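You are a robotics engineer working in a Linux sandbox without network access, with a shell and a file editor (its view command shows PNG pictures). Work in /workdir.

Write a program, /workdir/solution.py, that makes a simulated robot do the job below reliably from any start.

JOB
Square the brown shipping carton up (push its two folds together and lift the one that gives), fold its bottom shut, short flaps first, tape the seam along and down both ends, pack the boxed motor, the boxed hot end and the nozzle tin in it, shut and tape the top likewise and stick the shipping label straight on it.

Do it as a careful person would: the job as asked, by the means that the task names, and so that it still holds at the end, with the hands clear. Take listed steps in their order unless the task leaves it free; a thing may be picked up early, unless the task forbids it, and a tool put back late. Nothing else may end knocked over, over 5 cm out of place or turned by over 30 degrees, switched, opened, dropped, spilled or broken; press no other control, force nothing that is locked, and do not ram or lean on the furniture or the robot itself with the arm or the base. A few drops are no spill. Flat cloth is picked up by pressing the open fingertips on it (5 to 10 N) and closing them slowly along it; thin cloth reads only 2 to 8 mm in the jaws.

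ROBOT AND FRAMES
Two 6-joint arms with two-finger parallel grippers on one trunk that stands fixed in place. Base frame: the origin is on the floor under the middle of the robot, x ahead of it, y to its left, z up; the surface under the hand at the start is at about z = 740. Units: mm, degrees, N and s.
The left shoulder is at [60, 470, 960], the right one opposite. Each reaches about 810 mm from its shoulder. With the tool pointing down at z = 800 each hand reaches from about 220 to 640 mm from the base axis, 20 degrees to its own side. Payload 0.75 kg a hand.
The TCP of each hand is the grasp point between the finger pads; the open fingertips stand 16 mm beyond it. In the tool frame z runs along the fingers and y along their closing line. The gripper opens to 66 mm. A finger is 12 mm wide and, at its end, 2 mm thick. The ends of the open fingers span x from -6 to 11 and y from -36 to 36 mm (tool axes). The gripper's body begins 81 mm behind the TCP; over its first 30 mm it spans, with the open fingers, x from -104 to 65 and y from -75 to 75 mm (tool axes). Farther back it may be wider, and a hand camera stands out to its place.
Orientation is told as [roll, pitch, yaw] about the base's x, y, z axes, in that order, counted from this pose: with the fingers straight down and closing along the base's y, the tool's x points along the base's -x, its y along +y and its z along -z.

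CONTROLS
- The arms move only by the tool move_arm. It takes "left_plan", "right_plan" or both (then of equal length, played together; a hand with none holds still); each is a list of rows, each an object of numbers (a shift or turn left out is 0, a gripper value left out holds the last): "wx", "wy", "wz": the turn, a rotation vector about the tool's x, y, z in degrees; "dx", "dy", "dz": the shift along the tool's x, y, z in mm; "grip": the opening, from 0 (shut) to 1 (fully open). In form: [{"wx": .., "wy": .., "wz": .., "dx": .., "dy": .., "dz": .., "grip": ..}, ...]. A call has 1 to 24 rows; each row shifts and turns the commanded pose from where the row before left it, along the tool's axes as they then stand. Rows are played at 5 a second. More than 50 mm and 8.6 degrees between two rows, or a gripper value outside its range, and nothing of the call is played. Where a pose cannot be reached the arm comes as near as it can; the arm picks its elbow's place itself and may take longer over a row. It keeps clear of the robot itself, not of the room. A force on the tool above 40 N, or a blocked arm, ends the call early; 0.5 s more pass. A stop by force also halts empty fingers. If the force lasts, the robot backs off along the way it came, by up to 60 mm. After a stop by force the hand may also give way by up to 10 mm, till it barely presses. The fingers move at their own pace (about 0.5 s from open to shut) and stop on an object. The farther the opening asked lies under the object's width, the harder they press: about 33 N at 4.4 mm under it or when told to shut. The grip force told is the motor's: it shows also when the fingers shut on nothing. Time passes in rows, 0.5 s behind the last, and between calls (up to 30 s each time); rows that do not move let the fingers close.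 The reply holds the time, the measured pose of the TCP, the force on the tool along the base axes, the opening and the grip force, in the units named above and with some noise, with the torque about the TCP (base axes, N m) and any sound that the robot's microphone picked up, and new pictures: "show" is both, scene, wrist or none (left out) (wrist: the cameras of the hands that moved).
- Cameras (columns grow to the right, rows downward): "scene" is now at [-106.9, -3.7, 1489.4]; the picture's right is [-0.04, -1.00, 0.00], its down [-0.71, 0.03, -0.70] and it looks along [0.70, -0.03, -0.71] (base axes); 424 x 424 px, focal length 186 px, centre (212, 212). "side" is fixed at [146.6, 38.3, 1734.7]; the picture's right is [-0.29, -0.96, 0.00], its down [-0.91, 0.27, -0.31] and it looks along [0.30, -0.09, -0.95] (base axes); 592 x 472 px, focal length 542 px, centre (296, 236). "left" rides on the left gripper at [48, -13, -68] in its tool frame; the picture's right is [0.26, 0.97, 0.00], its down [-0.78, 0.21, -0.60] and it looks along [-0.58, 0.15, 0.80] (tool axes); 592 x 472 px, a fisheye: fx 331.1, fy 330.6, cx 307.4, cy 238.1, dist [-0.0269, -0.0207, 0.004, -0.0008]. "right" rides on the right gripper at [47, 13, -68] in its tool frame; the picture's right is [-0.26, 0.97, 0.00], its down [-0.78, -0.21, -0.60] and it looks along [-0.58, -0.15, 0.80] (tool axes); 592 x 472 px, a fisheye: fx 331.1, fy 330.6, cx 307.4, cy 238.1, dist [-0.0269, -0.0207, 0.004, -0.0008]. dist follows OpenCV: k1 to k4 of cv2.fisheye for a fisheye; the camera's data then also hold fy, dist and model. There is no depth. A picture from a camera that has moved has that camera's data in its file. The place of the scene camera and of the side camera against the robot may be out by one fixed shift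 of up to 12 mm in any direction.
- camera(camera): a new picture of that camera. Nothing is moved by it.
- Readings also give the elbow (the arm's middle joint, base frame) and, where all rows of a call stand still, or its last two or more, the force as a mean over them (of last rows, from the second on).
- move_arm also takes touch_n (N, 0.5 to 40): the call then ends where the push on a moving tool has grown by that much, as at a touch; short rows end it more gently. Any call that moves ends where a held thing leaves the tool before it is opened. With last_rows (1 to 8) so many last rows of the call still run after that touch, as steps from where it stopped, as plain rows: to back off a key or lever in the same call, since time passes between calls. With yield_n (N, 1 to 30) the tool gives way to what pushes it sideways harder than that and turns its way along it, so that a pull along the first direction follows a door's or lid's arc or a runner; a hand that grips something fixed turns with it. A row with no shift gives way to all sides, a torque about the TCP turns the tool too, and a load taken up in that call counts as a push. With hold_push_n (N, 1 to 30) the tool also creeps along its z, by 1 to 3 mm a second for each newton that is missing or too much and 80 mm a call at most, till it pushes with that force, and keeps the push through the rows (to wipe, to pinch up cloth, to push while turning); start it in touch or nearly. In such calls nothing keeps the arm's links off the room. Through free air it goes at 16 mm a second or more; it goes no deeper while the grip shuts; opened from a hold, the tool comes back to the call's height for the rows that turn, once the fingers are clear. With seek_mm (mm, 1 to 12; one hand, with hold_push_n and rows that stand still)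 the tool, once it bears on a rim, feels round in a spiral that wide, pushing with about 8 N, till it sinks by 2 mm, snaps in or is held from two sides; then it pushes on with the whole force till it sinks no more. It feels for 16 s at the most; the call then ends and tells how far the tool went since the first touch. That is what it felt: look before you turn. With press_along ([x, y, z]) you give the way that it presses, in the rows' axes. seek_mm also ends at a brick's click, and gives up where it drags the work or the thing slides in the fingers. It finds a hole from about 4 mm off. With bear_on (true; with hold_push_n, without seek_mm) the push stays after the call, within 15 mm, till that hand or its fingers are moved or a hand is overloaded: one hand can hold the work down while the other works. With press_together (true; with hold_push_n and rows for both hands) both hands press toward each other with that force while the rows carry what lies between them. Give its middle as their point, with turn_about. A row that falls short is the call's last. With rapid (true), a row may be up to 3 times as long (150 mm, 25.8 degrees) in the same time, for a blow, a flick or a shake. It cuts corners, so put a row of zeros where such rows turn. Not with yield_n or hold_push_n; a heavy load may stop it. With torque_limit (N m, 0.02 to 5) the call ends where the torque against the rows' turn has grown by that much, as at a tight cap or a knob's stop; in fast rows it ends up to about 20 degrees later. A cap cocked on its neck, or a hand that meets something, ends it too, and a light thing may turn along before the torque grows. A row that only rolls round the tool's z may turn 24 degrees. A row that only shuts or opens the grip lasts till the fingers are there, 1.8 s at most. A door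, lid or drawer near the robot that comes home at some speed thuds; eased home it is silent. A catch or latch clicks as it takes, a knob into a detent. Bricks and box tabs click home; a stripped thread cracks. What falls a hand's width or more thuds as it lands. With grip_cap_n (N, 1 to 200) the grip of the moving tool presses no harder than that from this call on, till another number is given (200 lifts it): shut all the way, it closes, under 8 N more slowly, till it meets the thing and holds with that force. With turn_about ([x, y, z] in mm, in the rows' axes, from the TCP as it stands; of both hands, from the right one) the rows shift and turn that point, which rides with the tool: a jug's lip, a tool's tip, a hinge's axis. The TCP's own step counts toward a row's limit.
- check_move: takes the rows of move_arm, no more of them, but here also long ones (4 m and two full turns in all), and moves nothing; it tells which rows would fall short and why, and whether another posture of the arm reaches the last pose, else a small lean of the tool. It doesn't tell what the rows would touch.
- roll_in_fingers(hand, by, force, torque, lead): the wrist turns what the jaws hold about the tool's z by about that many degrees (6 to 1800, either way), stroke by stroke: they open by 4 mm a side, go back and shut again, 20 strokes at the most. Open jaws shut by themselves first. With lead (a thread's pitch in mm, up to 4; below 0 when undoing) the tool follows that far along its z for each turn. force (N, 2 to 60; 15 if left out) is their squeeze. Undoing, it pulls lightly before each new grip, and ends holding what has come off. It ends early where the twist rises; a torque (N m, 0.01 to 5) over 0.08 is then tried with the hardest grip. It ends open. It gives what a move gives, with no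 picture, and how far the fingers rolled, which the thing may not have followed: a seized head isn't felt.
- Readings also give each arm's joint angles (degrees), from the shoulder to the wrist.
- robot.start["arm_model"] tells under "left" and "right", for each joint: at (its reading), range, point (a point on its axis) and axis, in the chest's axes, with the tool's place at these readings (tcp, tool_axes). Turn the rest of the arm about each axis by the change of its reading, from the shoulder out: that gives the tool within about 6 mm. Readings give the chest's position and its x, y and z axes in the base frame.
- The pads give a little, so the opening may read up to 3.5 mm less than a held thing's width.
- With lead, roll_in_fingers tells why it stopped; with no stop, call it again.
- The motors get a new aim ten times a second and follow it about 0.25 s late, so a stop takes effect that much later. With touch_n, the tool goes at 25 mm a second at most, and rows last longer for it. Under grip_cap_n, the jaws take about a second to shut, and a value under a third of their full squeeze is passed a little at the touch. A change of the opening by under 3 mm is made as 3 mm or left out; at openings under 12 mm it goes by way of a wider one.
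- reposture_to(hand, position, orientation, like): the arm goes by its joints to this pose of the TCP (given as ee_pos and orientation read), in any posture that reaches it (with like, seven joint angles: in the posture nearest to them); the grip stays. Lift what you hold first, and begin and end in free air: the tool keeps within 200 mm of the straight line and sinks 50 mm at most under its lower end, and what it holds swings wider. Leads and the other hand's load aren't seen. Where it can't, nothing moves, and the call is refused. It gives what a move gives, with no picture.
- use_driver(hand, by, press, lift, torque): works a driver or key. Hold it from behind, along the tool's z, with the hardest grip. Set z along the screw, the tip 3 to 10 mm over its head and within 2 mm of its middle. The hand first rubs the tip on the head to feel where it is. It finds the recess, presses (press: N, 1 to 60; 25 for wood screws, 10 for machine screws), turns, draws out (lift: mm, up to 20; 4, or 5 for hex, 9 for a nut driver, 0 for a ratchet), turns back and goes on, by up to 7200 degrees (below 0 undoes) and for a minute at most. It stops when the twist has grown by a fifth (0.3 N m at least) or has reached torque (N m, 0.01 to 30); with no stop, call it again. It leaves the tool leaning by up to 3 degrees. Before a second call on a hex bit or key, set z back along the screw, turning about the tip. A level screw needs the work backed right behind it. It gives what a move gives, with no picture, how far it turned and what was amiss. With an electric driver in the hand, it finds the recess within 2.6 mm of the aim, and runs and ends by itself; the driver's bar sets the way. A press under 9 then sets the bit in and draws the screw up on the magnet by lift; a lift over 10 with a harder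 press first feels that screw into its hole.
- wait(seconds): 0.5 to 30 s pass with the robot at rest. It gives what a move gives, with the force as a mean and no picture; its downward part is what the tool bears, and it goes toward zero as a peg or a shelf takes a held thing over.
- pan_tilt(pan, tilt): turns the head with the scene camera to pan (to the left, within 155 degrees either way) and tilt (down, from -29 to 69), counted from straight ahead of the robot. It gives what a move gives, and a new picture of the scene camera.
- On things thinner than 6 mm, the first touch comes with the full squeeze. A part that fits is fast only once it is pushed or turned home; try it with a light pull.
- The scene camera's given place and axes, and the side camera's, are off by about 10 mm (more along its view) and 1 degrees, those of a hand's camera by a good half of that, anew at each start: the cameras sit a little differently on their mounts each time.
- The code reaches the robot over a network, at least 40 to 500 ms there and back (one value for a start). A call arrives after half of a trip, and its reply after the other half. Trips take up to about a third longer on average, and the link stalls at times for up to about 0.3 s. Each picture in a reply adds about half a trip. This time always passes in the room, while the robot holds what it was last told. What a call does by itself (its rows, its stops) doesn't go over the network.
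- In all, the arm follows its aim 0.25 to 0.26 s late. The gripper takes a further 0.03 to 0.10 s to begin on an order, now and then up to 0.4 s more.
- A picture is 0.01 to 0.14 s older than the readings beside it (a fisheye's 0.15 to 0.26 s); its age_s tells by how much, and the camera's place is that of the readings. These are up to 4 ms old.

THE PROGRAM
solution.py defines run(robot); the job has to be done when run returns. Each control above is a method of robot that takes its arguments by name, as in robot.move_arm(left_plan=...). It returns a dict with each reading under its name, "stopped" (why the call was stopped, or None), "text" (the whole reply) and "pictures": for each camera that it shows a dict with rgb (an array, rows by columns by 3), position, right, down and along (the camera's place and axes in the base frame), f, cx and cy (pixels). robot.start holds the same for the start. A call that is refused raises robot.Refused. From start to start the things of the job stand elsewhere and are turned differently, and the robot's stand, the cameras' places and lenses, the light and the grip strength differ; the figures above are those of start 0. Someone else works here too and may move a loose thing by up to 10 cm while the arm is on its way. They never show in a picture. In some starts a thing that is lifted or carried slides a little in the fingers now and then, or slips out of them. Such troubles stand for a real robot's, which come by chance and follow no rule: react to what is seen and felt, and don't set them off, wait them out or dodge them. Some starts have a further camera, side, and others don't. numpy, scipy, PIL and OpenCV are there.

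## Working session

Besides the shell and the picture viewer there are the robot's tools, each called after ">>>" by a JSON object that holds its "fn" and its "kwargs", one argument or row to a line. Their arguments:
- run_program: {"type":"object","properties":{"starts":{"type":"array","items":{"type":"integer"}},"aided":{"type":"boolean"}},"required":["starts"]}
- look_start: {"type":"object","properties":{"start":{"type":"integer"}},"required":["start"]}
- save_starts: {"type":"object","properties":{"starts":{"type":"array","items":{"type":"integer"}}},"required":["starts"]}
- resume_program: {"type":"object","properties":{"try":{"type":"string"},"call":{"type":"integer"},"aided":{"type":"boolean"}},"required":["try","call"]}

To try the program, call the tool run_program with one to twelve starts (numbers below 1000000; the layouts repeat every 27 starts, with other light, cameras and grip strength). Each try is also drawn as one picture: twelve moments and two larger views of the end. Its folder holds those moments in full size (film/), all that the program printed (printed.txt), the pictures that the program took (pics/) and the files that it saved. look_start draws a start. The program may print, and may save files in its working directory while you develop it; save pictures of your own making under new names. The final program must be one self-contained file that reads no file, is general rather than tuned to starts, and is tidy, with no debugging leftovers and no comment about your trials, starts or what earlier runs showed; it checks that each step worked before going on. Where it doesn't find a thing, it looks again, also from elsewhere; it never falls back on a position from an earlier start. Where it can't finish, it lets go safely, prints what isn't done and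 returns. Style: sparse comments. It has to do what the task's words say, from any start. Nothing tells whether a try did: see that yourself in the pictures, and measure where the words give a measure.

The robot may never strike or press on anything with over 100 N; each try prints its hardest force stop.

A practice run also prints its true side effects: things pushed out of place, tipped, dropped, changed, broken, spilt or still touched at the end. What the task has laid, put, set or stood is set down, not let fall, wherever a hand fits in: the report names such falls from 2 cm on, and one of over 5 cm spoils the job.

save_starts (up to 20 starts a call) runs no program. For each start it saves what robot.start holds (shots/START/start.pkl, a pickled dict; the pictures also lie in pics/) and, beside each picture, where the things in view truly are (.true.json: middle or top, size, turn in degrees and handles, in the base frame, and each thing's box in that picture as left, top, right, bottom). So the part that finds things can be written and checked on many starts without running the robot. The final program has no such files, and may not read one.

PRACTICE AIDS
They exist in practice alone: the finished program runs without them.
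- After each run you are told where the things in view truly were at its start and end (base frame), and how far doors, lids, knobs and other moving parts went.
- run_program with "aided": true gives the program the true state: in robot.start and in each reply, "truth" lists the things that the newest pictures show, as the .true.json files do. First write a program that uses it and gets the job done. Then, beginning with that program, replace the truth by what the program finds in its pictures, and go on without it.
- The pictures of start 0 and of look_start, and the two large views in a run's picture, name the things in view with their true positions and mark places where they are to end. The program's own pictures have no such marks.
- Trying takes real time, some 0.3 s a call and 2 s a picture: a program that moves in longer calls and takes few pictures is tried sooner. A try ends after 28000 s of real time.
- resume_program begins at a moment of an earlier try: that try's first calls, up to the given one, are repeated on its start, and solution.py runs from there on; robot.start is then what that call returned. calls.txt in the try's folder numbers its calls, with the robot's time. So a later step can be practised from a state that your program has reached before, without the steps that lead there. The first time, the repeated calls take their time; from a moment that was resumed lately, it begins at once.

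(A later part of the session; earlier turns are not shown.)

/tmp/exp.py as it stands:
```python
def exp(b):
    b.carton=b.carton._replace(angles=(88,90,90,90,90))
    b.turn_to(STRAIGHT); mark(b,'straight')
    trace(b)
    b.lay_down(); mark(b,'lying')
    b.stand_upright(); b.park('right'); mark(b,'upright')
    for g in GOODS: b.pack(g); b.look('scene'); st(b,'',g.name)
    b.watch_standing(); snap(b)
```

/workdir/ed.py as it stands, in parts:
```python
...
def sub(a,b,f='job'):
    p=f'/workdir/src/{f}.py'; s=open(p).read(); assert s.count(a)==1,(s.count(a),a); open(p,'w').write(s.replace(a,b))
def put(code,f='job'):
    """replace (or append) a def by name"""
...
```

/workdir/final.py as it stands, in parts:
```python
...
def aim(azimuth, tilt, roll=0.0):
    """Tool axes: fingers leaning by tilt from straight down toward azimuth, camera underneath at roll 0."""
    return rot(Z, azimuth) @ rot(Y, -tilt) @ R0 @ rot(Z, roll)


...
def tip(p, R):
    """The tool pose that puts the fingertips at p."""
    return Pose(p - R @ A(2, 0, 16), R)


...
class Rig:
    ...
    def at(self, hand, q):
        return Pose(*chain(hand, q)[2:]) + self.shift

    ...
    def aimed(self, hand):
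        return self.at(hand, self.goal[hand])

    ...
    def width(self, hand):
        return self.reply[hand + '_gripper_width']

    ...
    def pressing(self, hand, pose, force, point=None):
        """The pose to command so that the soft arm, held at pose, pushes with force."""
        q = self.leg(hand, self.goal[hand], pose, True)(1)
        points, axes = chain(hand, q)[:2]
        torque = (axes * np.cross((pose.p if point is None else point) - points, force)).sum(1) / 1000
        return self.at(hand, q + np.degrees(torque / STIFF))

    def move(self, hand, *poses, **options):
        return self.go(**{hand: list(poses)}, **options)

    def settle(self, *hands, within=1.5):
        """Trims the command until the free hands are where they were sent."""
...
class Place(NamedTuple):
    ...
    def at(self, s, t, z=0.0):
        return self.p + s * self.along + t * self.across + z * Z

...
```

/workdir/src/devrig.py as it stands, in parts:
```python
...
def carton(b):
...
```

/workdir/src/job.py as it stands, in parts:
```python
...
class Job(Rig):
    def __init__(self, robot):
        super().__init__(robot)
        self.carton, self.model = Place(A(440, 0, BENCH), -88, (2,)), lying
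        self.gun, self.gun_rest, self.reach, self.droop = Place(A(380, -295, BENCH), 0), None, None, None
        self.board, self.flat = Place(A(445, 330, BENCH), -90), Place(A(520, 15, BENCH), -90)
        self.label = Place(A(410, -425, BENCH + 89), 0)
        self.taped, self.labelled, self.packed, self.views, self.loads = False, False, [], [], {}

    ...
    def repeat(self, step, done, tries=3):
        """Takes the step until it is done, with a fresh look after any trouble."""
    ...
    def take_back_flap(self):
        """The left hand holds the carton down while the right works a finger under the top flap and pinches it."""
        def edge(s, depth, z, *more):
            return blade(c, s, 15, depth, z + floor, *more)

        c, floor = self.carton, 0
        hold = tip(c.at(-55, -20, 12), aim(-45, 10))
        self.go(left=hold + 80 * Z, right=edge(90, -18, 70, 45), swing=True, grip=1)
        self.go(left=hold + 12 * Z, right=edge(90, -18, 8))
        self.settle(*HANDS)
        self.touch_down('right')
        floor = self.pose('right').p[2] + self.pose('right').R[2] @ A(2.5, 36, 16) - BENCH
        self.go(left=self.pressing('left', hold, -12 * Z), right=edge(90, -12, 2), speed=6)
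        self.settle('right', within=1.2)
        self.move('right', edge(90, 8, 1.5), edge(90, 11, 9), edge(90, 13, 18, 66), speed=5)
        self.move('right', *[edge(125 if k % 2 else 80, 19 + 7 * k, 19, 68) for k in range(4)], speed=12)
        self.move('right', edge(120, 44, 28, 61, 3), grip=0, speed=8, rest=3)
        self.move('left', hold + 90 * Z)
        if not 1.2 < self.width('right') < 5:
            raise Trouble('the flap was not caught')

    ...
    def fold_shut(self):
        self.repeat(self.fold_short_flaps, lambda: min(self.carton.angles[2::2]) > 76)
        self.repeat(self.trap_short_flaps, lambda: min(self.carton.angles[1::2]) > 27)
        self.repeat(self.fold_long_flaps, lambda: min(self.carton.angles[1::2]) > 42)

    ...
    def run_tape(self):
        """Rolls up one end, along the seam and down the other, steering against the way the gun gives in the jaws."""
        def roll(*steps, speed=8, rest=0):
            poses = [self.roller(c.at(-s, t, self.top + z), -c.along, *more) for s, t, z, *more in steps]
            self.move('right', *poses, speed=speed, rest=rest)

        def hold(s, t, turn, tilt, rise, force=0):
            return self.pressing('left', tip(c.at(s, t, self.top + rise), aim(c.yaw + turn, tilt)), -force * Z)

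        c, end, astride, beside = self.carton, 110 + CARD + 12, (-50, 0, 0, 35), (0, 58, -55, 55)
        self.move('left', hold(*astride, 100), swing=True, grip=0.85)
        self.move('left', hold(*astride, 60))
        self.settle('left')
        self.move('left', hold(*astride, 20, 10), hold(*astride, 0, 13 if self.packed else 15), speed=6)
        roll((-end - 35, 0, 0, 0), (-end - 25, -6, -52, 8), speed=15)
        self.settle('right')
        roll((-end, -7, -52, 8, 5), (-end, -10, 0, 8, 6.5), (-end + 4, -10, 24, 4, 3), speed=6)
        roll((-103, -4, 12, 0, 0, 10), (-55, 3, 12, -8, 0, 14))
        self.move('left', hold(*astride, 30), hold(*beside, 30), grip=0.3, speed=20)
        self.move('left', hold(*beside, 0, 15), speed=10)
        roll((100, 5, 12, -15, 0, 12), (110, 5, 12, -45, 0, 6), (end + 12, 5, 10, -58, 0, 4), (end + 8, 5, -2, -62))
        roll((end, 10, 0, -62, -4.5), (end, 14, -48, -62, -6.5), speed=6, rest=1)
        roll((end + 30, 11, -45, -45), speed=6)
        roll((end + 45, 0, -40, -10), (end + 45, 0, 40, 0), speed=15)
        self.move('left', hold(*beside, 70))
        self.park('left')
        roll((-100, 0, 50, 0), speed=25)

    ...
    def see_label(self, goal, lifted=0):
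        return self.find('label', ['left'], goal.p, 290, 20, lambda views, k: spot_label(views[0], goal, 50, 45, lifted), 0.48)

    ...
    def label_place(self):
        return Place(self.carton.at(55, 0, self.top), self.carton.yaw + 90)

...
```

```bash
cd /workdir; sed -n 420,620p src/job.py
```

```text
            light = np.log(view.sample(points).mean(1) + 4)
            red, _, blue = (light[:2] - light[2:]).T
            seen = (view.sample(points, view.mask) > 250).reshape(2, 2, -1).all((0, 2))
            contrast = np.abs(red - blue) + red.clip(0) if normal is Z else red - blue  # on top it may glare
            return min(contrast[seen], default=0) > 0.22

        def facing_end(hand):
            return Pose(c.at(-165 * SIDE[hand], 25 * SIDE[hand], self.top + 25), aim(c.yaw + 65 - 90 * SIDE[hand], 25))

        c = self.carton
        self.both(facing_end, (), swing=True, rest=2)
        views = [self.look(h) for h in HANDS]
        along = [any(taped(view, c.at(s, 0, self.top), Z) for view in self.views[:2] + views) for s in range(-100, 101, 10)]
        ends = [taped(view, c.at(-113.5 * SIDE[h], 0, self.top - down), c.along)
                for h, view in zip(HANDS, views) for down in range(12, 40 if self.packed else 50, 9)]
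        return all(along + ends)

    def tape_once(self):
        self.turn_to(TAPING)
        self.take_gun()
        self.gauge_gun()
        for _ in range(3):
            if not 24 < self.droop < 41.5:
                self.seat_gun()
        self.carton = self.find('carton', ['left'], self.carton.at(0, 0, 110), 390, 20, lambda views, k: locate(
            views, self.model, self.carton, 110, 20), 0.25)
        if not self.carton.near(TAPING, 22, 6):
            raise Trouble('the carton has moved')
        self.run_tape()
        self.put_down('right')
        self.carton = self.carton._replace(angles=(90,) * 5)
        self.watch(SKEW)
        self.taped = self.seam_is_taped()
        self.watch_standing()

    def tape_seam(self):
        self.repeat(self.tape_once, lambda: self.taped, 5)

    # ------------------------------------------------------------ turning over

    def lay_down(self):
        """Takes the carton by its ends; the open left fingers turn it onto its side about the shut right ones."""
        def squeeze(hand, c, z, turn, gap=0, force=0):
            point = c.at(-SIDE[hand] * (114 + gap), 0, z)
            R = rot(c.along, -turn) @ aim(c.yaw, 83) if hand == 'left' else aim(c.yaw + 180, 55)
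            return self.pressing(hand, tip(point, R), SIDE[hand] * force * c.along, point)

        self.turn_to(STRAIGHT)
        c, end = Place(self.carton.at(0, -30), self.carton.yaw), Place(STRAIGHT.at(0, 85), -90)
        self.both(squeeze, (c, 260, 0, 30), swing=True, grip=1)
        self.grip('right', 0)
        self.both(squeeze, (c, 120, 0, 20))
        self.both(squeeze, (c, 120, 0, 0, 6), (c, 150, 0, 0, 6), speed=12)
        self.both(squeeze, *[(between(c, end, a / 90), 150 - a / 8 + 25 * sin(2 * a), a, 0, 6) for a in (25, 45, 65, 90)], speed=20)
        self.model, self.carton = on_side, end._replace(angles=(90,))
        self.both(squeeze, (end, 101, 90, 0, 6), (end, 104, 90, 20), speed=10)
        self.both(squeeze, (end, 240, 60, 35))
        self.watch(SKEW)

    def stand_upright(self):
        c = self.carton
        take = Pose(c.at(45, -113, 155), aim(c.yaw + 118, 88, -90))
        ready = take - 60 * take.R[:, 2]
        self.park('left')
        self.move('right', ready + 110 * Z, swing=True, grip=0.6)
        self.move('right', ready)
        self.settle('right')
        self.move('right', take, speed=12)
        self.grip('right', 0)
        if not 1.2 < self.width('right') < 6:
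            raise Trouble('the flap was not caught')
        end = STRAIGHT.at(45, 76.5, 166)
        path = [Pose(take.p + (end - take.p) * a / 90 + (25 + 55 * sin(2 * a)) * Z,
                     rot(Z, (STRAIGHT.yaw - c.yaw) * a / 90) @ rot(c.along, -a) @ take.R) for a in (0, 25, 45, 65, 90)]
        self.move('right', *path, speed=15)
        self.move('right', path[-1] - 29 * Z, speed=8)
        self.grip('right', 0.5)
        self.move('right', path[-1] + 50 * Z, speed=20)
        self.model, self.carton, self.taped = upright, STRAIGHT._replace(angles=(90, 0, 0, 0, 0)), False
        self.watch_standing()

    def turn_over(self):
        self.repeat(self.lay_down, lambda: self.model is on_side)
        self.repeat(self.stand_upright, lambda: self.model is upright)

    # ------------------------------------------------------------ packing

    def spread_long_flaps(self):
        """Bends them outward, for the hand is as wide as the carton."""
        def within(hand, f, force=0, rise=0):
            out = -SIDE[hand] * c.across
            way, face = Z * cos(f) + out * sin(f), out * cos(f) - Z * sin(f)
            point = c.at(0, 0, self.top - 2 + rise) + 77 * out + 55 * way - 5 * face
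            return self.pressing(hand, tip(point, aim(c.yaw + 90 - 90 * SIDE[hand] - 15, 40)), force * face)

        c = self.carton
        self.both(within, (-25, 0, 60), swing=True, grip=0)
        self.settle(*HANDS, within=4)
        self.both(within, (-25,), *[(f, f / 7) for f in (0, 20, 40, 55)], speed=12, rest=2)
        self.both(within, (45,), (10,), (-10, 0, 60), speed=20)
        self.watch_standing()

    def pack(self, good):
        def grasp(at):
            return Pose(at.at(0, 0, low), aim(wrap(at.yaw + 70, 180) - 70, good.lean))

        board, (_, width, height) = self.board.at(0, 0, BOARD), good.size
        c, low = self.carton, max(height - 6, 28)
        above = Pose(c.at(good.spot / 2, 0, 212 + low), aim(c.yaw, 10))
        put = Pose(c.at(good.spot, 2.1 * good.roll, 10 + low * cos(good.roll) + width / 2 * abs(sin(good.roll))),
                   rot(c.along, good.roll) @ aim(c.yaw, good.lean))
        found = self.find(good.name, ['left'], board + A(-25, 0, 25), 310, 0, lambda views, k: spot_good(views[:1], good, board, 180), 0.4)
        take = grasp(self.seize('left', found, good.shape, grasp, width, 16))
        self.move('left', take + 30 * Z, speed=10)
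        self.move('left', take + 205 * Z, above)
        self.move('left', put + 75 * Z, speed=20)
        self.settle('left')
        self.move('left', put, speed=9, rest=1)
        self.grip('left', (width + 9) / 66, grip_cap_n=200)
        self.move('left', put + 100 * Z, speed=12)
        del self.loads['left']
        self.move('left', above)
        self.find(good.name, ['left'], c.at(0, 0, 30), 330, 0, lambda views, k: spot_good(views[:1], good, c.at(0, 0, 7), 100), 0.3)
        self.packed.append(good)
        self.watch_standing()

    def pack_goods(self):
        self.repeat(self.spread_long_flaps, lambda: max(self.carton.angles[1::2]) < -14)
        for good in GOODS:
            self.repeat(lambda: self.pack(good), lambda: good in self.packed, 4)

    # ------------------------------------------------------------ labelling

    def find_label(self):
        self.label = self.find('label', ['right'], self.label.p, 230, 0, lambda views, k: spot_label(views[0], self.label, 120, 40), 0.65)

    def take_label(self, goal):
        """Pinches its free end from the side, draws it off the feeder and trails it onto the carton."""
        self.find_label()
        label = self.label
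        take = Pose(label.at(-47, -24, 1), aim(label.yaw + 80, 84, 90))
        put = take.about(label.p, rot(Z, goal.yaw - label.yaw)) + (goal.at(0, 0, 11) - label.p)
        ready = take - 60 * take.R[:, 2]
        self.move('right', ready + 100 * Z, swing=True, grip=0.35)
        self.move('right', ready)
        self.settle('right', within=2.5)
        self.move('right', take, speed=10)
        self.settle('right')
        self.grip('right', 0)
        self.move('right', take - 15 * label.along + 5 * Z, take - 25 * label.along + 50 * Z, speed=7)
        self.move('right', take + 90 * Z, put + 10 * goal.along + 70 * Z, speed=20)
        self.move('right', put, speed=7)

    def see_label(self, goal, lifted=0):
        return self.find('label', ['left'], goal.p, 290, 20, lambda views, k: spot_label(views[0], goal, 50, 45, lifted), 0.48)

    def dab(self, label, *points):
        """Presses on the label at each of the points, and stays on the last."""
        poses = [tip(label.at(*point), aim(label.yaw - 75, 30)) for point in points]
        self.move('left', poses[0] + 50 * Z, swing=True, grip=0)
        path = [step for pose in poses for step in (pose + 14 * Z, *[self.pressing('left', pose, -9 * Z)] * 3, pose + 14 * Z)]
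        self.move('left', *path[:-1], speed=10)

    def label_place(self):
        return Place(self.carton.at(55, 0, self.top), self.carton.yaw + 90)

    def stick_label(self):
        goal = self.label_place()
        self.take_label(goal)
        for _ in range(3):
            label = self.see_label(goal, 14)
            if label.near(goal, 10, 2.5):
                break
            self.move('right', self.aimed('right').about(label.p, rot(Z, goal.yaw - label.yaw)) + (goal.p - label.p), speed=6, rest=1)
        self.dab(goal, (45, 0), (18, 0), (-10, 0))
        self.labelled, clear = True, self.aimed('right') + 4 * Z
        self.move('right', clear, grip=0.12, rest=3)
        self.move('right', clear - 25 * clear.R[:, 2], clear - 50 * clear.R[:, 2] + 6 * Z, speed=8)
        self.move('right', self.aimed('right') + 100 * Z)
        self.park('right')
        self.move('left', self.aimed('left') + 70 * Z)

    def label_carton(self):
        self.turn_to(STRAIGHT)
        self.repeat(self.stick_label, lambda: self.labelled)
        self.dab(self.see_label(self.label_place()), *itertools.product(range(47, -49, -19), (-22, 22)))
        self.move('left', self.aimed('left') + 70 * Z)
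        self.watch_standing()
        if not self.see_label(self.label_place()).near(self.label_place(), 25, 6):
            raise Trouble('the label is not straight')
```

```bash
cd /workdir; cat src/rig.py; cat src/exp.py; cat build.sh; cat ed.py
```

```text
# ---------------------------------------------------------------- moving and looking

HOME = A(15, -25, 115, 0, 80, 10)
SURVEY = ((15, -25, 115, 0, 80, 10), (0, 35, 80, 70, 110, -30), (0, 15, 135, 100, 95, -65), (25, -20, 135, 80, 35, -120),
          (45, 20, 60, -30, 90, -105), (70, 5, 130, -105, 55, -135), (60, -10, 125, -105, 35, -10), (65, 10, 125, -80, 50, 100),
          (35, 25, 45, 25, 100, 35), (-5, 20, 90, 45, 50, 140), (-5, 5, 125, 100, 35, 70))
STIFF = A(48, 265, 227, 85, 60, 7.2)
LOW, HIGH = A(-170, -100, 15, -168, -100, -169), A(170, 69, 175, 168, 124, 169)


class Trouble(Exception):
    """A step that did not work."""


def solve(hand, pose):
    q = joints_for(hand, *pose)
    return q if q is not None and (LOW < q).all() and (q < HIGH).all() else None


def lag(hand, q, way):
    """How far the joints trail their command under gravity and friction."""
    points, axes, p, R = chain(hand, q)
    lever = (axes * np.cross(p - 90 * R[:, 2] - points, -Z)).sum(1) / 1000
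    return way * (A(0.15, 0.3, 0.5, 0.32, 0.25, 0.3) + A(0, 0.6, 0, 0, 0, 0) * lever) - A(0, 1.7, 0.5, 5, 6, 0) * lever


class Rig:
    def __init__(self, robot):
        self.robot, self.reply = robot, robot.start
        self.zero, self.mount, self.way, self.trim = ({h: np.zeros(6) for h in HANDS} for _ in range(4))
        self.scene_error, self.masks, self.shift = np.zeros(6), {}, np.zeros(3)
        self.sent = {h: self.reading(h) for h in HANDS}
        self.goal = {h: self.joints(h) for h in HANDS}
        self.shut = dict.fromkeys(HANDS, False)

    def reading(self, hand):
        R = Rot.from_euler('xyz', self.reply[hand + '_orientation'], degrees=True).as_matrix() @ R0
        return Pose(A(*self.reply[hand + '_ee_pos']), R)

    def joints(self, hand):
        return joint_reading(self.reply, hand) + self.zero[hand]

    def at(self, hand, q):
        return Pose(*chain(hand, q)[2:]) + self.shift

    def pose(self, hand):
        return self.at(hand, self.joints(hand))

    def aimed(self, hand):
        return self.at(hand, self.goal[hand])

    def force(self, hand):
        return A(*self.reply[hand + '_contact_force'])

    def width(self, hand):
        return self.reply[hand + '_gripper_width']

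    def play(self, paths, grip=None, show=None, **options):
        """Sends the hands' joint paths as rows."""
        rows, steps = {h: [] for h in paths}, []
        for step, qs in enumerate(zip(*paths.values())):
            ends = {}
            for h, q in zip(paths, qs):
                self.way[h] = np.clip(self.way[h] + (q - self.goal[h]) / 0.15, -1, 1)
                self.goal[h], self.shut[h] = q, self.shut[h] if grip is None else grip == 0
                p, R = chain(h, q - self.zero[h] + self.trim[h] + lag(h, q, self.way[h]))[2:]
                ends[h] = p - self.sent[h].p, rotvec(self.sent[h].R.T @ R)
            n = int(max(max(norm(d) / 49, norm(w) / 8.5) for d, w in ends.values())) + 1
            steps += [step] * n
            for h, (d, w) in ends.items():
                for _ in range(n):
                    p, R = self.sent[h]
                    row = dict(zip(('dx', 'dy', 'dz', 'wx', 'wy', 'wz'), map(float, np.append(d @ R, w) / n)))
                    rows[h].append(row if grip is None else dict(row, grip=float(grip)))
                    self.sent[h] = Pose(p + d / n, R @ turned(w / n))
        for i in range(0, len(steps), 24):
            pictures = dict(show=show) if show and i + 24 >= len(steps) else {}
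            self.reply = self.robot.move_arm(**{h + '_plan': r[i:i + 24] for h, r in rows.items()}, **pictures, **options)
            if self.reply['stopped']:
                for h in paths:
                    self.sent[h], self.goal[h] = self.reading(h), self.joints(h)
                parted = re.search(r'row (\d+) \((left|right) hand\): the held thing', self.reply['stopped'])
                if not parted or self.shut[parted[2]]:
                    raise Trouble('an arm was ' + self.reply['stopped'].split(';')[0])
                step = steps[min(i + int(parted[1]), len(steps) - 1)]  # open fingers only lost touch with something
                return self.play({h: path[step:] for h, path in paths.items()}, grip, show, **options)

    def go(self, speed=35, swing=False, rest=0, **options):
        """Moves the hands named left and right through a pose or a list of poses, on straight lines or by their joints."""
        routes = {h: options.pop(h) for h in HANDS if h in options}
        routes = {h: [r] if isinstance(r, Pose) else r for h, r in routes.items()}
        paths = {h: [self.goal[h]] for h in routes}
        for poses in zip(*routes.values()):
            legs = {h: self.leg(h, paths[h][-1], pose, swing) for h, pose in zip(routes, poses)}
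            n = 1
            for h, leg in legs.items():
                marks = [chain(h, leg(t))[2:] for t in np.linspace(0, 1, 5)]
                for (p0, Ra), (p1, Rb) in zip(marks, marks[1:]):
                    n = max(n, int(4 * max(norm(p1 - p0), 5.5 * norm(rotvec(Ra.T @ Rb))) / speed) + 1)
            for h, leg in legs.items():
                paths[h] += [leg(i / n) for i in range(1, n + 1)]
        if swing:
            self.trim.update({h: np.zeros(6) for h in routes})
        return self.play({h: path[1:] + path[-1:] * rest for h, path in paths.items()}, **options)

    def leg(self, hand, q0, pose, swing):
        def reach(target):
            q = solve(hand, target - self.shift)
            if q is None:
                raise Trouble(f'the {hand} hand cannot reach {target.p.round()}')
            return q

        if swing:
            q1 = reach(pose)
            return lambda t: q0 + (q1 - q0) * t
        p, R = self.at(hand, q0)
        w = rotvec(R.T @ pose.R)
        return lambda t: reach(Pose(p + (pose.p - p) * t, R @ turned(w * t))) if t else q0

    def pressing(self, hand, pose, force, point=None):
        """The pose to command so that the soft arm, held at pose, pushes with force."""
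        q = self.leg(hand, self.goal[hand], pose, True)(1)
        points, axes = chain(hand, q)[:2]
        torque = (axes * np.cross((pose.p if point is None else point) - points, force)).sum(1) / 1000
        return self.at(hand, q + np.degrees(torque / STIFF))

    def move(self, hand, *poses, **options):
        return self.go(**{hand: list(poses)}, **options)

    def settle(self, *hands, within=1.5):
        """Trims the command until the free hands are where they were sent."""
        for _ in range(3):
            off = [h for h in hands if norm(self.pose(h).p - self.aimed(h).p) > within]
            if not off:
                break
            for h in off:
                miss = self.goal[h] - self.joints(h)
                miss[np.abs(miss) < 0.12] = 0
                self.trim[h] = np.clip(self.trim[h] + miss * (miss * self.way[h] >= 0), -2, 2)
                self.way[h] = np.where(miss == 0, self.way[h], np.sign(miss))
            self.play({h: [self.goal[h]] for h in off})

    def touch_down(self, hand, step=3, most=27):
        """Lowers the hand step by step until it bears on something."""
        free = np.inf
        for _ in range(most // step):
            self.move(hand, self.aimed(hand) - step * Z)
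            free = min(self.force(hand)[2], free + 1)
            if self.force(hand)[2] > min(free + 6, 20):
                return
        raise Trouble('the bench was not felt')

    def grip(self, hand, opening, **options):
        return self.play({hand: [self.goal[hand]] * 3}, grip=opening, **options)

    def park(self, *hands, **options):
        return self.go(**{h: self.at(h, HOME) for h in hands}, swing=True, **options)

    def withdraw(self, hand):
        """Loosens the fingers, backs out and raises the arm."""
        with suppress(Trouble):
            self.play({hand: [self.joints(hand)] * 3})
            self.grip(hand, 0.5 if self.width(hand) > 60 else min(1, (self.width(hand) + 12) / 66), grip_cap_n=200)
            self.move(hand, self.aimed(hand) - 55 * self.aimed(hand).R[:, 2] + 8 * Z, speed=12)
        with suppress(Trouble):
            self.move(hand, self.at(hand, self.goal[hand] - A(0, 22, 0, 0, 0, 0)), swing=True, speed=20)

    def look(self, camera):
        view = View(self.robot.camera(camera=camera)['pictures'][camera])
        if camera not in HANDS:
            return View(view.pic, view.p + self.scene_error[:3] + self.shift, turned(self.scene_error[3:]) @ view.R)
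        p, R = corrected(view, camera, joint_reading(self.reply, camera), self.zero[camera], self.mount[camera])
        return View(view.pic, p + self.shift, R, self.masks[camera] if self.width(camera) > 62 else past_fingers(view.rgb))

    def take_command(self, *hands, within=4.0):
        """Restates a free hand's commanded pose, which the robot alters wherever it keeps an arm clear of itself."""
        for h in hands:
            if norm(self.pose(h).p - self.aimed(h).p) >= within:
                angles = Rot.from_matrix(self.sent[h].R @ R0).as_euler('xyz', degrees=True)
                with suppress(self.robot.Refused):
                    self.reply = self.robot.reposture_to(hand=h, position=self.sent[h].p.tolist(), orientation=angles.tolist(),
                                                         like=self.reply[h + '_joint angles'])

    def survey(self):
        """Looks at the bench from many postures and learns from that where the hands and cameras truly are."""
        shots = []
        self.take_command(*HANDS, within=0)
        for q in SURVEY:
            self.go(**{h: self.at(h, q) for h in HANDS}, swing=True, speed=42, rest=2, grip=1, show='wrist')
            shots += [(h, joint_reading(self.reply, h), View(self.reply['pictures'][h])) for h in HANDS]
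        self.masks = {h: open_view([view.rgb for hand, _, view in shots if hand == h]) for h in HANDS}
        arms, self.scene_error, agreeing = calibrate(shots, self.look('scene'), self.masks)
        if agreeing < 500:
            raise Trouble('the cameras could not be calibrated')
        for h, (zero, mount) in arms.items():
            self.zero[h], self.mount[h], self.goal[h] = zero, mount, self.goal[h] + zero
def wrapm(name,after):
    f=getattr(Job,name)
    def g(s,*a):
        r=f(s,*a)
        try: after(s,*a)
        except Exception as e: print('DEVERR',repr(e))
        return r
    setattr(Job,name,g)
def traced(b,name,*hands):
    f=getattr(Job,name)
    def g(s,*a):
        go=Job.go; trace(s,*hands)
        try: return f(s,*a)
        finally: Job.go=go
    setattr(Job,name,g)
for _n in ('survey','slide_flat','open_tube','square_up','fold_shut','tape_seam','lay_down','turn_over','pack_goods'): wrapm(_n,lambda s,n=_n:mark(s,n))
wrapm('pack',lambda s,g:st(s,'',g.name))
def _tr(s,*a):
    import traceback
    Exception.__init__(s,*a); print('TROUBLE',DEV[0].robot.n,str(s)[:90],[f'{f.name}:{f.lineno}' for f in traceback.extract_stack() if f.name not in('g','go','move','play','repeat','_tr','both','run','main_run','<module>')][-3:])
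Trouble.__init__=_tr
_init=Job.__init__
def init(s,r): _init(s,r); DEV[:]=[s]
Job.__init__=init
if not RESUME:
    def run(robot):
        try: main_run(Counter(robot))
        except Exception as e:
            import traceback; print('FAIL',repr(e),[f'{f.name}:{f.lineno}' for f in traceback.extract_tb(e.__traceback__)][-4:])
        finally: mark(DEV[0],'end'); pickle.dump(LOG,open('log.pkl','wb')); pickle.dump(STATES,open('states.pkl','wb')); print('cpu',round(time.process_time()))
_rt=Job.run_tape
def rt(s):
    go=Job.go
    def g(s,**k):
        go(s,**k)
        if 'right' in k and s.robot.truth and k['speed']<9: snap(s,'scene'); gunstate(s); print(' w',s.width('right'),s.robot.n)
    Job.go=g
    try: _rt(s)
    finally: Job.go=go
Job.run_tape=rt
_sit=Job.seam_is_taped
def sit(s):
    r=_sit(s); print('TAPE',r); return r
Job.seam_is_taped=sit
_spot=spot_label
def spot_label(view,guess,*a):
    f=_spot(view,guess,*a); b=DEV[0]
    pickle.dump(([(view.pic,view.p,view.R,view.mask)],'spot_label',tuple(guess),a,{},tuple(f),b.robot.truth),open(f'loc_{b.robot.n}.pkl','wb'))
    print(f'#{b.robot.n} SEE label {fmt(f.p)} {f.yaw:.0f} m{f.match:.2f}',end='')
    if b.robot.truth: st(b,'','shipping label')
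    else: print()
    return f
cd /workdir
cat src/kin.py src/cam.py src/calib.py src/rig.py src/see.py src/job.py src/main.py > final.py
(cat final.py; echo "main_run=run; RESUME=${1:-None}"; cat src/devrig.py src/exp.py) > solution.py; python3 -m py_compile solution.py
import re
def sub(a,b,f='job'):
    p=f'/workdir/src/{f}.py'; s=open(p).read(); assert s.count(a)==1,(s.count(a),a); open(p,'w').write(s.replace(a,b))
def put(code,f='job'):
    """replace (or append) a def by name"""
    p=f'/workdir/src/{f}.py'; s=open(p).read(); code=code.strip('\n')
    m=re.match(r'( *)(def|class) (\w+)',code); ind,name=m[1],m[3]
    m=re.search(rf'^{ind}(def|class) {name}\b.*\n((?:{ind} .*)?\n)*',s,re.M)
    if m: old=m[0].rstrip('\n'); s=s[:m.start()]+code+s[m.start()+len(old):]
    else: s=s.rstrip('\n')+('\n\n' if ind else '\n\n\n')+code+'\n'
    open(p,'w').write(s)
```

```bash
cd /workdir; cat > /tmp/e.py <<'EOF'
from ed import *
put('''
    def dab(self, label, points, grip=0):
        """Presses on the label at each of the points, and stays on the last."""
        def down_and_up(pose):
            return pose + 18 * Z, pose + 3 * Z, *[self.pressing('left', pose, -6.5 * Z)] * 2, pose + 3 * Z, pose + 18 * Z

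        poses = [tip(label.at(*point), aim(label.yaw - 90, 30)) for point in points]
        self.move('left', poses[0] + 50 * Z, swing=True, grip=grip)
        self.move('left', poses[0] + 22 * Z, speed=15)
        self.settle('left', within=2.5)
        self.move('left', *[step for pose in poses for step in down_and_up(pose)][:-2], speed=10)
''')
sub('''        self.dab(goal, (45, 0), (18, 0), (-10, 0))
        self.labelled, clear = True, self.aimed('right') + 4 * Z
        self.move('right', clear, grip=0.12, rest=3)
''','''        self.dab(goal, [(22, 0)], 0.65)
        self.labelled, clear = True, self.aimed('right') + 3 * Z
        with suppress(Trouble):
            self.move('right', clear, grip=0.12, rest=3)
''')
sub("self.dab(self.see_label(self.label_place()), *itertools.product(range(47, -49, -19), (-22, 22)))",
    "self.dab(self.see_label(self.label_place()), itertools.product(range(47, -49, -19), (-22, 22)))")
sub('''        self.move('right', *[edge(125 if k % 2 else 80, 19 + 7 * k, 19, 68) for k in range(4)], speed=12)
        self.move('right', edge(120, 44, 28, 61, 3), grip=0, speed=8, rest=3)
        self.move('left', hold + 90 * Z)
        if not 1.2 < self.width('right') < 5:
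''','''        self.move('right', *[edge(125 if k % 2 else 80, self.bite - 25 + 7 * k, 19, 68) for k in range(4)], speed=12)
        self.move('right', edge(120, self.bite, 28, 61, 3), grip=0, speed=8, rest=3)
        self.move('left', hold + 90 * Z)
        if not 1.2 < self.width('right') < 5:
            self.bite += 3 if self.width('right') < 3 else -3
''')
sub("self.taped, self.labelled, self.packed, self.views, self.loads = False, False, [], [], {}",
    "self.taped, self.labelled, self.packed, self.views, self.loads, self.bite = False, False, [], [], {}, 44")
sub('''        roll((100, 5, 12, -15, 0, 12), (110, 5, 12, -45, 0, 6), (end + 12, 5, 10, -58, 0, 4), (end + 8, 5, -2, -62))
        roll((end, 10, 0, -62, -4.5), (end, 14, -48, -62, -6.5), speed=6, rest=1)
        roll((end + 30, 11, -45, -45), speed=6)
''','''        t = 12 if self.packed else 5
        roll((100, 5, 12, -15, 0, 12), (110, 5, 12, -45, 0, 6), (end + 12, t, 10, -58, 0, 4), (end + 8, t, -2, -62))
        roll((end, t + 5, 0, -62, -4.5), (end, t + 9, -48, -62, -6.5), speed=6, rest=1)
        roll((end + 30, t + 6, -45, -45), speed=6)
''')
sub("self.repeat(self.fold_short_flaps, lambda: min(self.carton.angles[2::2]) > 76)","self.repeat(self.fold_short_flaps, lambda: min(self.carton.angles[2::2]) > 76, 5)")
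EOF
./py /tmp/e.py; sh build.sh; ./py dry.py 2>&1 | tail -20; cat sm.sh; cat src/devrig.py | head -140
```

```text
NEAR fold_short_flaps:1042 left 11 [11. 36. 16.] 0 1
NEAR fold_short_flaps:1042 right 12 [ 11. -36.  16.] 0 1
TAPE False
NEAR fold_short_flaps:1042 left 11 [11. 36. 16.] 0 1
NEAR fold_short_flaps:1042 right 11 [ 11. -36.  16.] 0 1
WARN turn_carton:1006 right 1 [262 -222 1003] [51 14 127 36 12 -48]
TAPE False
WARN turn_carton:1008 right 1 [262 -222 1003] [51 14 127 36 12 -48]
The carton is packed, taped and labelled.
cpu 4
dry ok
# sm.sh NNN : short summary of a batch
for d in /workdir/runs/$1_*; do echo "== ${d##*_}: $(grep MARK $d/log.txt | awk '{printf "%s:%s ",substr($2,1,4),$3}')"; grep -hE "TAPE|TROUBLE|STOP|DEVERR|thud|FAIL" $d/log.txt | sed -E 's/([01]) /\1/g; s/_run_[a-z_]*:[0-9]*//g' | cut -c1-150 | head -${2:-8}; done


import pickle, os, time
np.set_printoptions(precision=2,suppress=True,linewidth=150)
_print=print
def print(*a,**k):
    if 'dry' in os.getcwd() or (a and str(a[0])[:4] in('FAIL','cpu','Not ','The ')): _print(*[str(x)[:130] for x in a],**k)
    with open('log.txt','a') as f: _print(*a,**k,file=f)
class Counter:
    def __init__(s, robot): s.r=robot; s.n=0; s.start=robot.start; s.Refused=robot.Refused; s.truth=robot.start.get('truth',[]); s.T={}
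    def __getattr__(s, k):
        f=getattr(s.r,k)
        def g(**kw):
            r=f(**kw); s.n+=1
            if 'truth' in r: s.truth=r['truth']
            if r.get('stopped'): print('STOP',s.n,r['stopped'][:95])
            if k=='reposture_to' and s.n>2: print('  resync',s.n,kw['hand'])
            for l in r.get('text','').split('\n'):
                if k!='camera' and l.strip() and not l.startswith(('clock','left_','right_','left joints','right joints','chest','head','stopped','stops so far')) and 'png' not in l: print('  TEXT',s.n,l[:170])
            return r
        return g
def freeze(v):
    if isinstance(v,dict): return {k:freeze(x) for k,x in v.items()}
    if isinstance(v,list): return [freeze(x) for x in v]
    if isinstance(v,(Pose,Place,Good)): return ('@',type(v).__name__,tuple(v))
    return ('@',v.__name__,None) if callable(v) else v
def thaw(v):
    if isinstance(v,dict): return {k:thaw(x) for k,x in v.items()}
    if isinstance(v,list): return [thaw(x) for x in v]
    if isinstance(v,tuple) and len(v)==3 and isinstance(v[0],str) and v[0]=='@': return globals()[v[1]](*v[2]) if v[2] else globals()[v[1]]
    return v
def dev(robot, cls=None):
    c=Counter(robot); b=(cls or Rig).__new__(cls or Rig)
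    if RESUME:
        import glob
        for run,n in (RESUME if isinstance(RESUME,list) else [RESUME]):
            d=f'/workdir/runs/{run}/'; t=[float(l.split()[1]) for l in open(d+'calls.txt') if l.split()[0]==str(n)][0]
            if abs(t-robot.start['clock'])<0.35: break
        print('RESUME',run,n,t,robot.start['clock'])
        b.__init__(c); m=max(k for k in [int(f.split('_')[-1][:-4]) for f in glob.glob(d+'mark_*')] if k<=n)
        b.__dict__.update(thaw(pickle.load(open(d+f'mark_{m}.pkl','rb'))))
        if m!=n and os.path.exists(d+'states.pkl'): b.__dict__.update(thaw(pickle.loads(pickle.load(open(d+'states.pkl','rb'))[n])[1])); b.reply=robot.start
        b.robot=c; c.n=n; c.run=run
        return b
    b.__init__(c); b.take_command(*HANDS,within=0)
    f='/workdir/cal/%d_%d.pkl'%tuple(np.round(robot.start['pictures']['scene']['f']*A(10,0)+A(0,robot.start['head pan, tilt'][1]*10)))
    if os.path.exists(f):
        b.zero,b.mount,b.scene_error,b.masks=pickle.load(open(f,'rb'))
        for h in HANDS: b.goal[h]=b.goal[h]+b.zero[h]
    else:
        b.survey(); pickle.dump((b.zero,b.mount,b.scene_error,b.masks),open('cal_'+os.path.basename(f),'wb'))
    b.park(*HANDS)
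    return b
def mark(b,name):
    print('MARK',name,b.robot.n)
    d={k:v for k,v in b.__dict__.items() if k not in('robot','views')}; d['reply']={k:v for k,v in b.reply.items() if k!='pictures'}
    pickle.dump(freeze(d),open(f'mark_{b.robot.n}.pkl','wb'))
def truth(b):
    return {t['name'].replace('brown shipping carton', 'c').replace(' flap', ''): t for t in b.robot.truth}
def fmt(v,d=0): return '['+' '.join(f'{x:.{d}f}' for x in v)+']'
def rep(b,*hands):
    for h in hands or HANDS:
        p,R=b.pose(h); a=b.aimed(h)
        print(f"#{b.robot.n} {h[0]} at{fmt(p)} e{fmt(p-a.p)}{fmt(rotvec(R@a.R.T))} F{fmt(b.reply[h+'_contact_force'])} q{fmt(b.joints(h))} w{b.width(h)}")
def carton(b):
    T = truth(b)
    known=[T[n]['now'] if n!='c back wall' else 180-T[n]['now'] for n in ('c left wall','c right wall','c back wall') if n in T]
    a=known[0] if known else 88
    P,Q,U,V=[],[],[],[]
    l,h,w=np.eye(3); s=l*cos(a)+w*sin(a); m=l*sin(a)-w*cos(a)
    for n,p,ax,e in (('front',-75*s-1.75*w,l,50.5),('back',75*s+1.75*w,-l,50.5),('left',-110*l-1.75*m,-s,47),('right',110*l+1.75*m,s,47)):
        t=T.get('c' if n=='front' else f'c {n} wall')
        if t: P.append(p); Q.append(t['centre'])
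        if t and n in('left','back'): U.append(-h); V.append(t['axis'])
        for end,k in (('top',1),('bottom',-1)):
            t=T.get(f'c {n} {end}')
            if t: P.append(p+k*e*h); Q.append(t['pivot']); U.append(k*ax); V.append(t['axis'])
    if 'c inside' in T: P.append(-75*s+74.5*w-44.5*h); Q.append(T['c inside']['top'])
    P,Q=np.array(P),np.array(Q)
    R=Rot.align_vectors(np.vstack([Q-Q.mean(0),100*np.array(V)]),np.vstack([P-P.mean(0),100*np.array(U)]))[0].as_matrix()
    return Q.mean(0)-R@P.mean(0),R[:,0],R[:,2],R[:,1],a
def st(b,tag='',*names):
    T = truth(b)
    o = ' '.join(f"{''.join(w[0] for w in n.split()[1:])}={t['now']:.0f}" for n, t in sorted(T.items()) if 'now' in t and abs(t['now'])>1.5 and 'wall' not in n)
    try:
        c,l,w,h,a=carton(b); o+=f" a={a:.0f} c{fmt(c)} l{atan2(l[1],l[0]):.0f}/{l[2]*57:.0f} hz{h[2]:.2f}"
    except Exception: o+=' ?'
    for n in names:
        if n in T: o += f" | {n[-6:]} {fmt(T[n].get('centre', T[n].get('top')))} y{T[n].get('yaw')} t{T[n].get('tilt')}"
    print(' T',tag,o)
_locate=locate; DEV=[]
def locate(views,model,guess,*a,**k):
    t=time.process_time(); f=_locate(views,model,guess,*a,**k); b=DEV[0]
    pickle.dump(([(v.pic,v.p,v.R,v.mask) for v in views],model.__name__,tuple(guess),a,k,tuple(f),b.robot.truth),open(f'loc_{b.robot.n}.pkl','wb'))
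    print(f'#{b.robot.n} SEE {model.__name__[:7]} {fmt(f.p)} {f.yaw:.0f} {fmt(f.angles)} m{f.match:.2f}',end='')
    if guess.angles and b.robot.truth: st(b)
    else: print()
    return f
def trace(b,*hands):
    go=type(b).go
    def g(s,**k):
        r=go(s,**k); hs=[h for h in hands if h in k]
        if hs: rep(s,*hs)
        if 'gun' in hands and 'right' in k: gunstate(s)
        st(s,s.robot.n); return r
    type(b).go=g
LOG=[]; STATES={}; _play=Rig.play
def play(s,paths,**k):
    import traceback
    who=[f.name for f in traceback.extract_stack() if f.name not in('go','both','move','play','g')][-1]
    _play(s,paths,**k)
    STATES[s.robot.n]=pickle.dumps((who,freeze({k:v for k,v in s.__dict__.items() if k not in('robot','views','masks','reply') and not (callable(v) and k!='model')}))) if hasattr(s.robot,'n') else 0
    for h,p in paths.items(): LOG.append((who,h,s.goal[h],s.way[h],s.trim[h],s.joints(h),sum(np.array_equal(q,p[-1]) for q in p),s.force(h)))
Rig.play=play
def run(robot):
    b=dev(robot,globals().get('Job')); DEV.append(b)
    try: exp(b)
    except Exception as e:
        import traceback; print('FAIL',repr(e),[f'{f.name}:{f.lineno}' for f in traceback.extract_tb(e.__traceback__)][1:])
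    finally: mark(b,'end'); pickle.dump(LOG,open('log.pkl','wb')); pickle.dump(STATES,open('states.pkl','wb')); print('cpu',round(time.process_time()))
def snap(b,*cams):
    for c in cams or ('side',): b.robot.camera(camera=c)
def gunstate(b):
    T=truth(b); g=T.get('red tape gun')
    if not g or not g.get('handles'): return print(' gun ?')
    p,R=b.pose('right'); h=A(*g['handles'][0]); v=A(*g['centre'])-h
    G=Rot.align_vectors([unit(v),-R[:,1]],[unit(A(93.7,16.6,0)),Y],weights=[1000,1])[0].as_matrix()
    P=h+G@A(234,-33.5,0); u=v@R; o=f" gun t{atan2(u[2],u[0]):.0f} sk{atan2(u[1],np.hypot(u[0],u[2]))+10:.0f} reach{fmt((P-p-R@PIVOT)@G)} F{fmt(b.force('right'))} q3={b.joints('right')[2]:.0f}"
    try:
        c,l,w,hh,a=carton(b); l=heading(b.carton.yaw+wrap(atan2(l[1],l[0])-b.carton.yaw,180)); o+=f" swz{fmt(np.array([-l,np.cross(Z,l),Z])@(P-c-54*Z))}"
    except Exception: pass
    print(o,end='')
```

```bash
cd /workdir; for s in 108 111 113 115 116 117 119 120 121 23; do echo == $s; grep -a "swz" runs/109_start$s/log.txt | sed -e 's/.*swz/swz/' | tr '\n' ' ' | cut -c1-900; echo; done; ls runs/109_start113
```

```text
== 108
swz[-88 -5 24] w 21.7 238 swz[-61 -1 12] w 21.7 240 swz[134 4 -5] w 21.7 246 swz[125 9 -60] w 23.2 248 swz[170 12 -60] w 22.0 250 swz[-86 -3 20] w 21.7 541 swz[-61 -3 11] w 21.7 543 swz[138 2 -7] w 21.7 549 swz[130 -18 -65] w 24.2 551 swz[170 -4 -62] w 22.6 553 

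== 111
swz[-87 7 18] w 21.9 215 swz[-68 -3 11] w 21.8 217 swz[130 4 -11] w 21.8 223 swz[126 12 -65] w 23.5 225 swz[177 7 -72] w 23.5 227 swz[-89 8 18] w 21.8 513 swz[-68 0 11] w 21.9 515 swz[135 7 -3] w 21.9 521 swz[129 -6 -66] w 24.6 523 swz[183 -11 -73] w 24.6 525 

== 113
swz[-89 10 17] w 21.8 205 swz[-70 -2 11] w 21.8 207 swz[129 4 -7] w 21.8 213 swz[124 6 -68] w 23.9 215 swz[175 1 -73] w 23.9 217 swz[-84 -3 15] w 21.8 505 swz[-67 -9 11] w 21.8 507 swz[137 -19 -8] w 22.1 513 swz[130 -39 -65] w 24.7 515 swz[187 -41 -68] w 24.4 517 swz[-83 0 16] w 21.8 574 swz[-61 -2 11] w 21.8 576 swz[138 2 -10] w 21.8 582 swz[129 -10 -70] w 24.2 584 swz[187 -13 -73] w 24.2 586 

== 115
swz[-90 2 15] w 21.9 233 swz[-71 -2 12] w 21.9 235 swz[133 -6 -12] w 22.2 241 swz[126 1 -66] w 23.4 243 swz[175 -5 -69] w 23.4 245 swz[-82 -1 18] w 21.9 530 swz[-66 -11 11] w 21.9 532 swz[126 0 -9] w 21.9 538 swz[133 -36 -75] w 25.2 540 swz[158 -11 -66] w 22.5 542 

== 116
swz[-89 -1 22] w 21.8 216 swz[-61 -6 11] w 21.8 218 swz[130 -8 -1] w 21.8 224 swz[126 -2 -57] w 23.2 226 swz[173 -4 -64] w 23.2 228 swz[-88 2 20] w 21.8 527 swz[-61 -6 11] w 21.8 529 swz[133 -2 -5] w 21.8 535 swz[128 5 -64] w 22.9 537 swz[173 -2 -69] w 23.1 539 

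== 117
swz[-87 -1 23] w 21.8 281 swz[-62 -4 11] w 21.8 283 swz[135 -1 -7] w 21.8 289 swz[126 -1 -63] w 23.4 291 swz[178 -7 -66] w 23.4 293 swz[-87 -1 17] w 21.8 624 swz[-65 -7 11] w 21.8 626 swz[131 1 -9] w 21.8 632 swz[128 -9 -68] w 23.7 634 swz[177 -14 -71] w 23.5 636 

== 119
swz[-88 9 15] w 21.8 209 swz[-66 1 11] w 21.8 211 swz[135 0 -16] w 21.8 217 swz[124 7 -71] w 23.2 219 swz[177 3 -75] w 23.2 221 swz[-88 3 14] w 21.8 492 swz[-65 -4 11] w 21.8 494 swz[133 4 -11] w 21.8 500 swz[129 -6 -71] w 23.8 502 swz[172 -7 -72] w 23.5 504 

== 120
swz[-88 11 20] w 21.8 211 swz[-68 2 11] w 21.8 213 swz[130 0 -5] w 21.8 219 swz[128 -1 -66] w 24.4 221 swz[183 -4 -69] w 24.4 223 swz[-89 4 21] w 21.8 507 swz[-67 -5 11] w 21.8 509 swz[133 5 -3] w 21.8 515 swz[130 -11 -64] w 24.4 517 swz[181 -11 -67] w 24.2 519 

== 121
swz[-85 9 18] w 21.9 200 swz[-63 -0 11] w 21.8 202 swz[133 -3 -10] w 21.8 208 swz[125 6 -67] w 23.7 210 swz[182 5 -71] w 23.7 212 swz[-85 9 19] w 21.9 485 swz[-63 -2 11] w 21.9 487 swz[135 4 -7] w 21.9 493 swz[127 7 -66] w 23.8 495 swz[180 -3 -73] w 23.8 497 

== 23
swz[-93 18 14] w 23.1 196 swz[-72 10 12] w 21.8 198 swz[131 8 -17] w 22.1 204 swz[124 12 -72] w 23.4 206 swz[173 6 -76] w 23.4 208 swz[-91 3 17] w 21.8 484 swz[-66 -5 11] w 21.8 486 swz[134 0 -6] w 21.8 492 swz[129 -15 -67] w 24.1 494 swz[188 -21 -70] w 24.1 496 

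calls.txt
film
film.png
loc_103.pkl
loc_132.pkl
loc_142.pkl
loc_153.pkl
loc_162.pkl
loc_165.pkl
loc_169.pkl
loc_172.pkl
loc_180.pkl
loc_190.pkl
loc_193.pkl
loc_20.pkl
loc_23.pkl
loc_232.pkl
loc_239.pkl
loc_248.pkl
loc_257.pkl
loc_269.pkl
loc_27.pkl
loc_285.pkl
loc_294.pkl
loc_298.pkl
loc_303.pkl
loc_306.pkl
loc_320.pkl
loc_324.pkl
loc_328.pkl
loc_334.pkl
loc_337.pkl
loc_350.pkl
loc_354.pkl
loc_358.pkl
loc_36.pkl
loc_364.pkl
loc_367.pkl
loc_379.pkl
loc_383.pkl
loc_400.pkl
loc_429.pkl
loc_438.pkl
loc_447.pkl
loc_458.pkl
loc_461.pkl
loc_468.pkl
loc_471.pkl
loc_479.pkl
loc_489.pkl
loc_492.pkl
loc_532.pkl
loc_540.pkl
loc_543.pkl
loc_547.pkl
loc_550.pkl
loc_558.pkl
loc_561.pkl
loc_601.pkl
loc_609.pkl
loc_618.pkl
loc_628.pkl
loc_632.pkl
loc_643.pkl
loc_660.pkl
loc_663.pkl
loc_678.pkl
loc_681.pkl
loc_73.pkl
loc_86.pkl
log.pkl
log.txt
mark_15.pkl
mark_153.pkl
mark_239.pkl
mark_269.pkl
mark_285.pkl
mark_36.pkl
mark_383.pkl
mark_447.pkl
mark_609.pkl
mark_690.pkl
mark_73.pkl
mark_86.pkl
pics
printed.txt
solution.py
states.pkl
```

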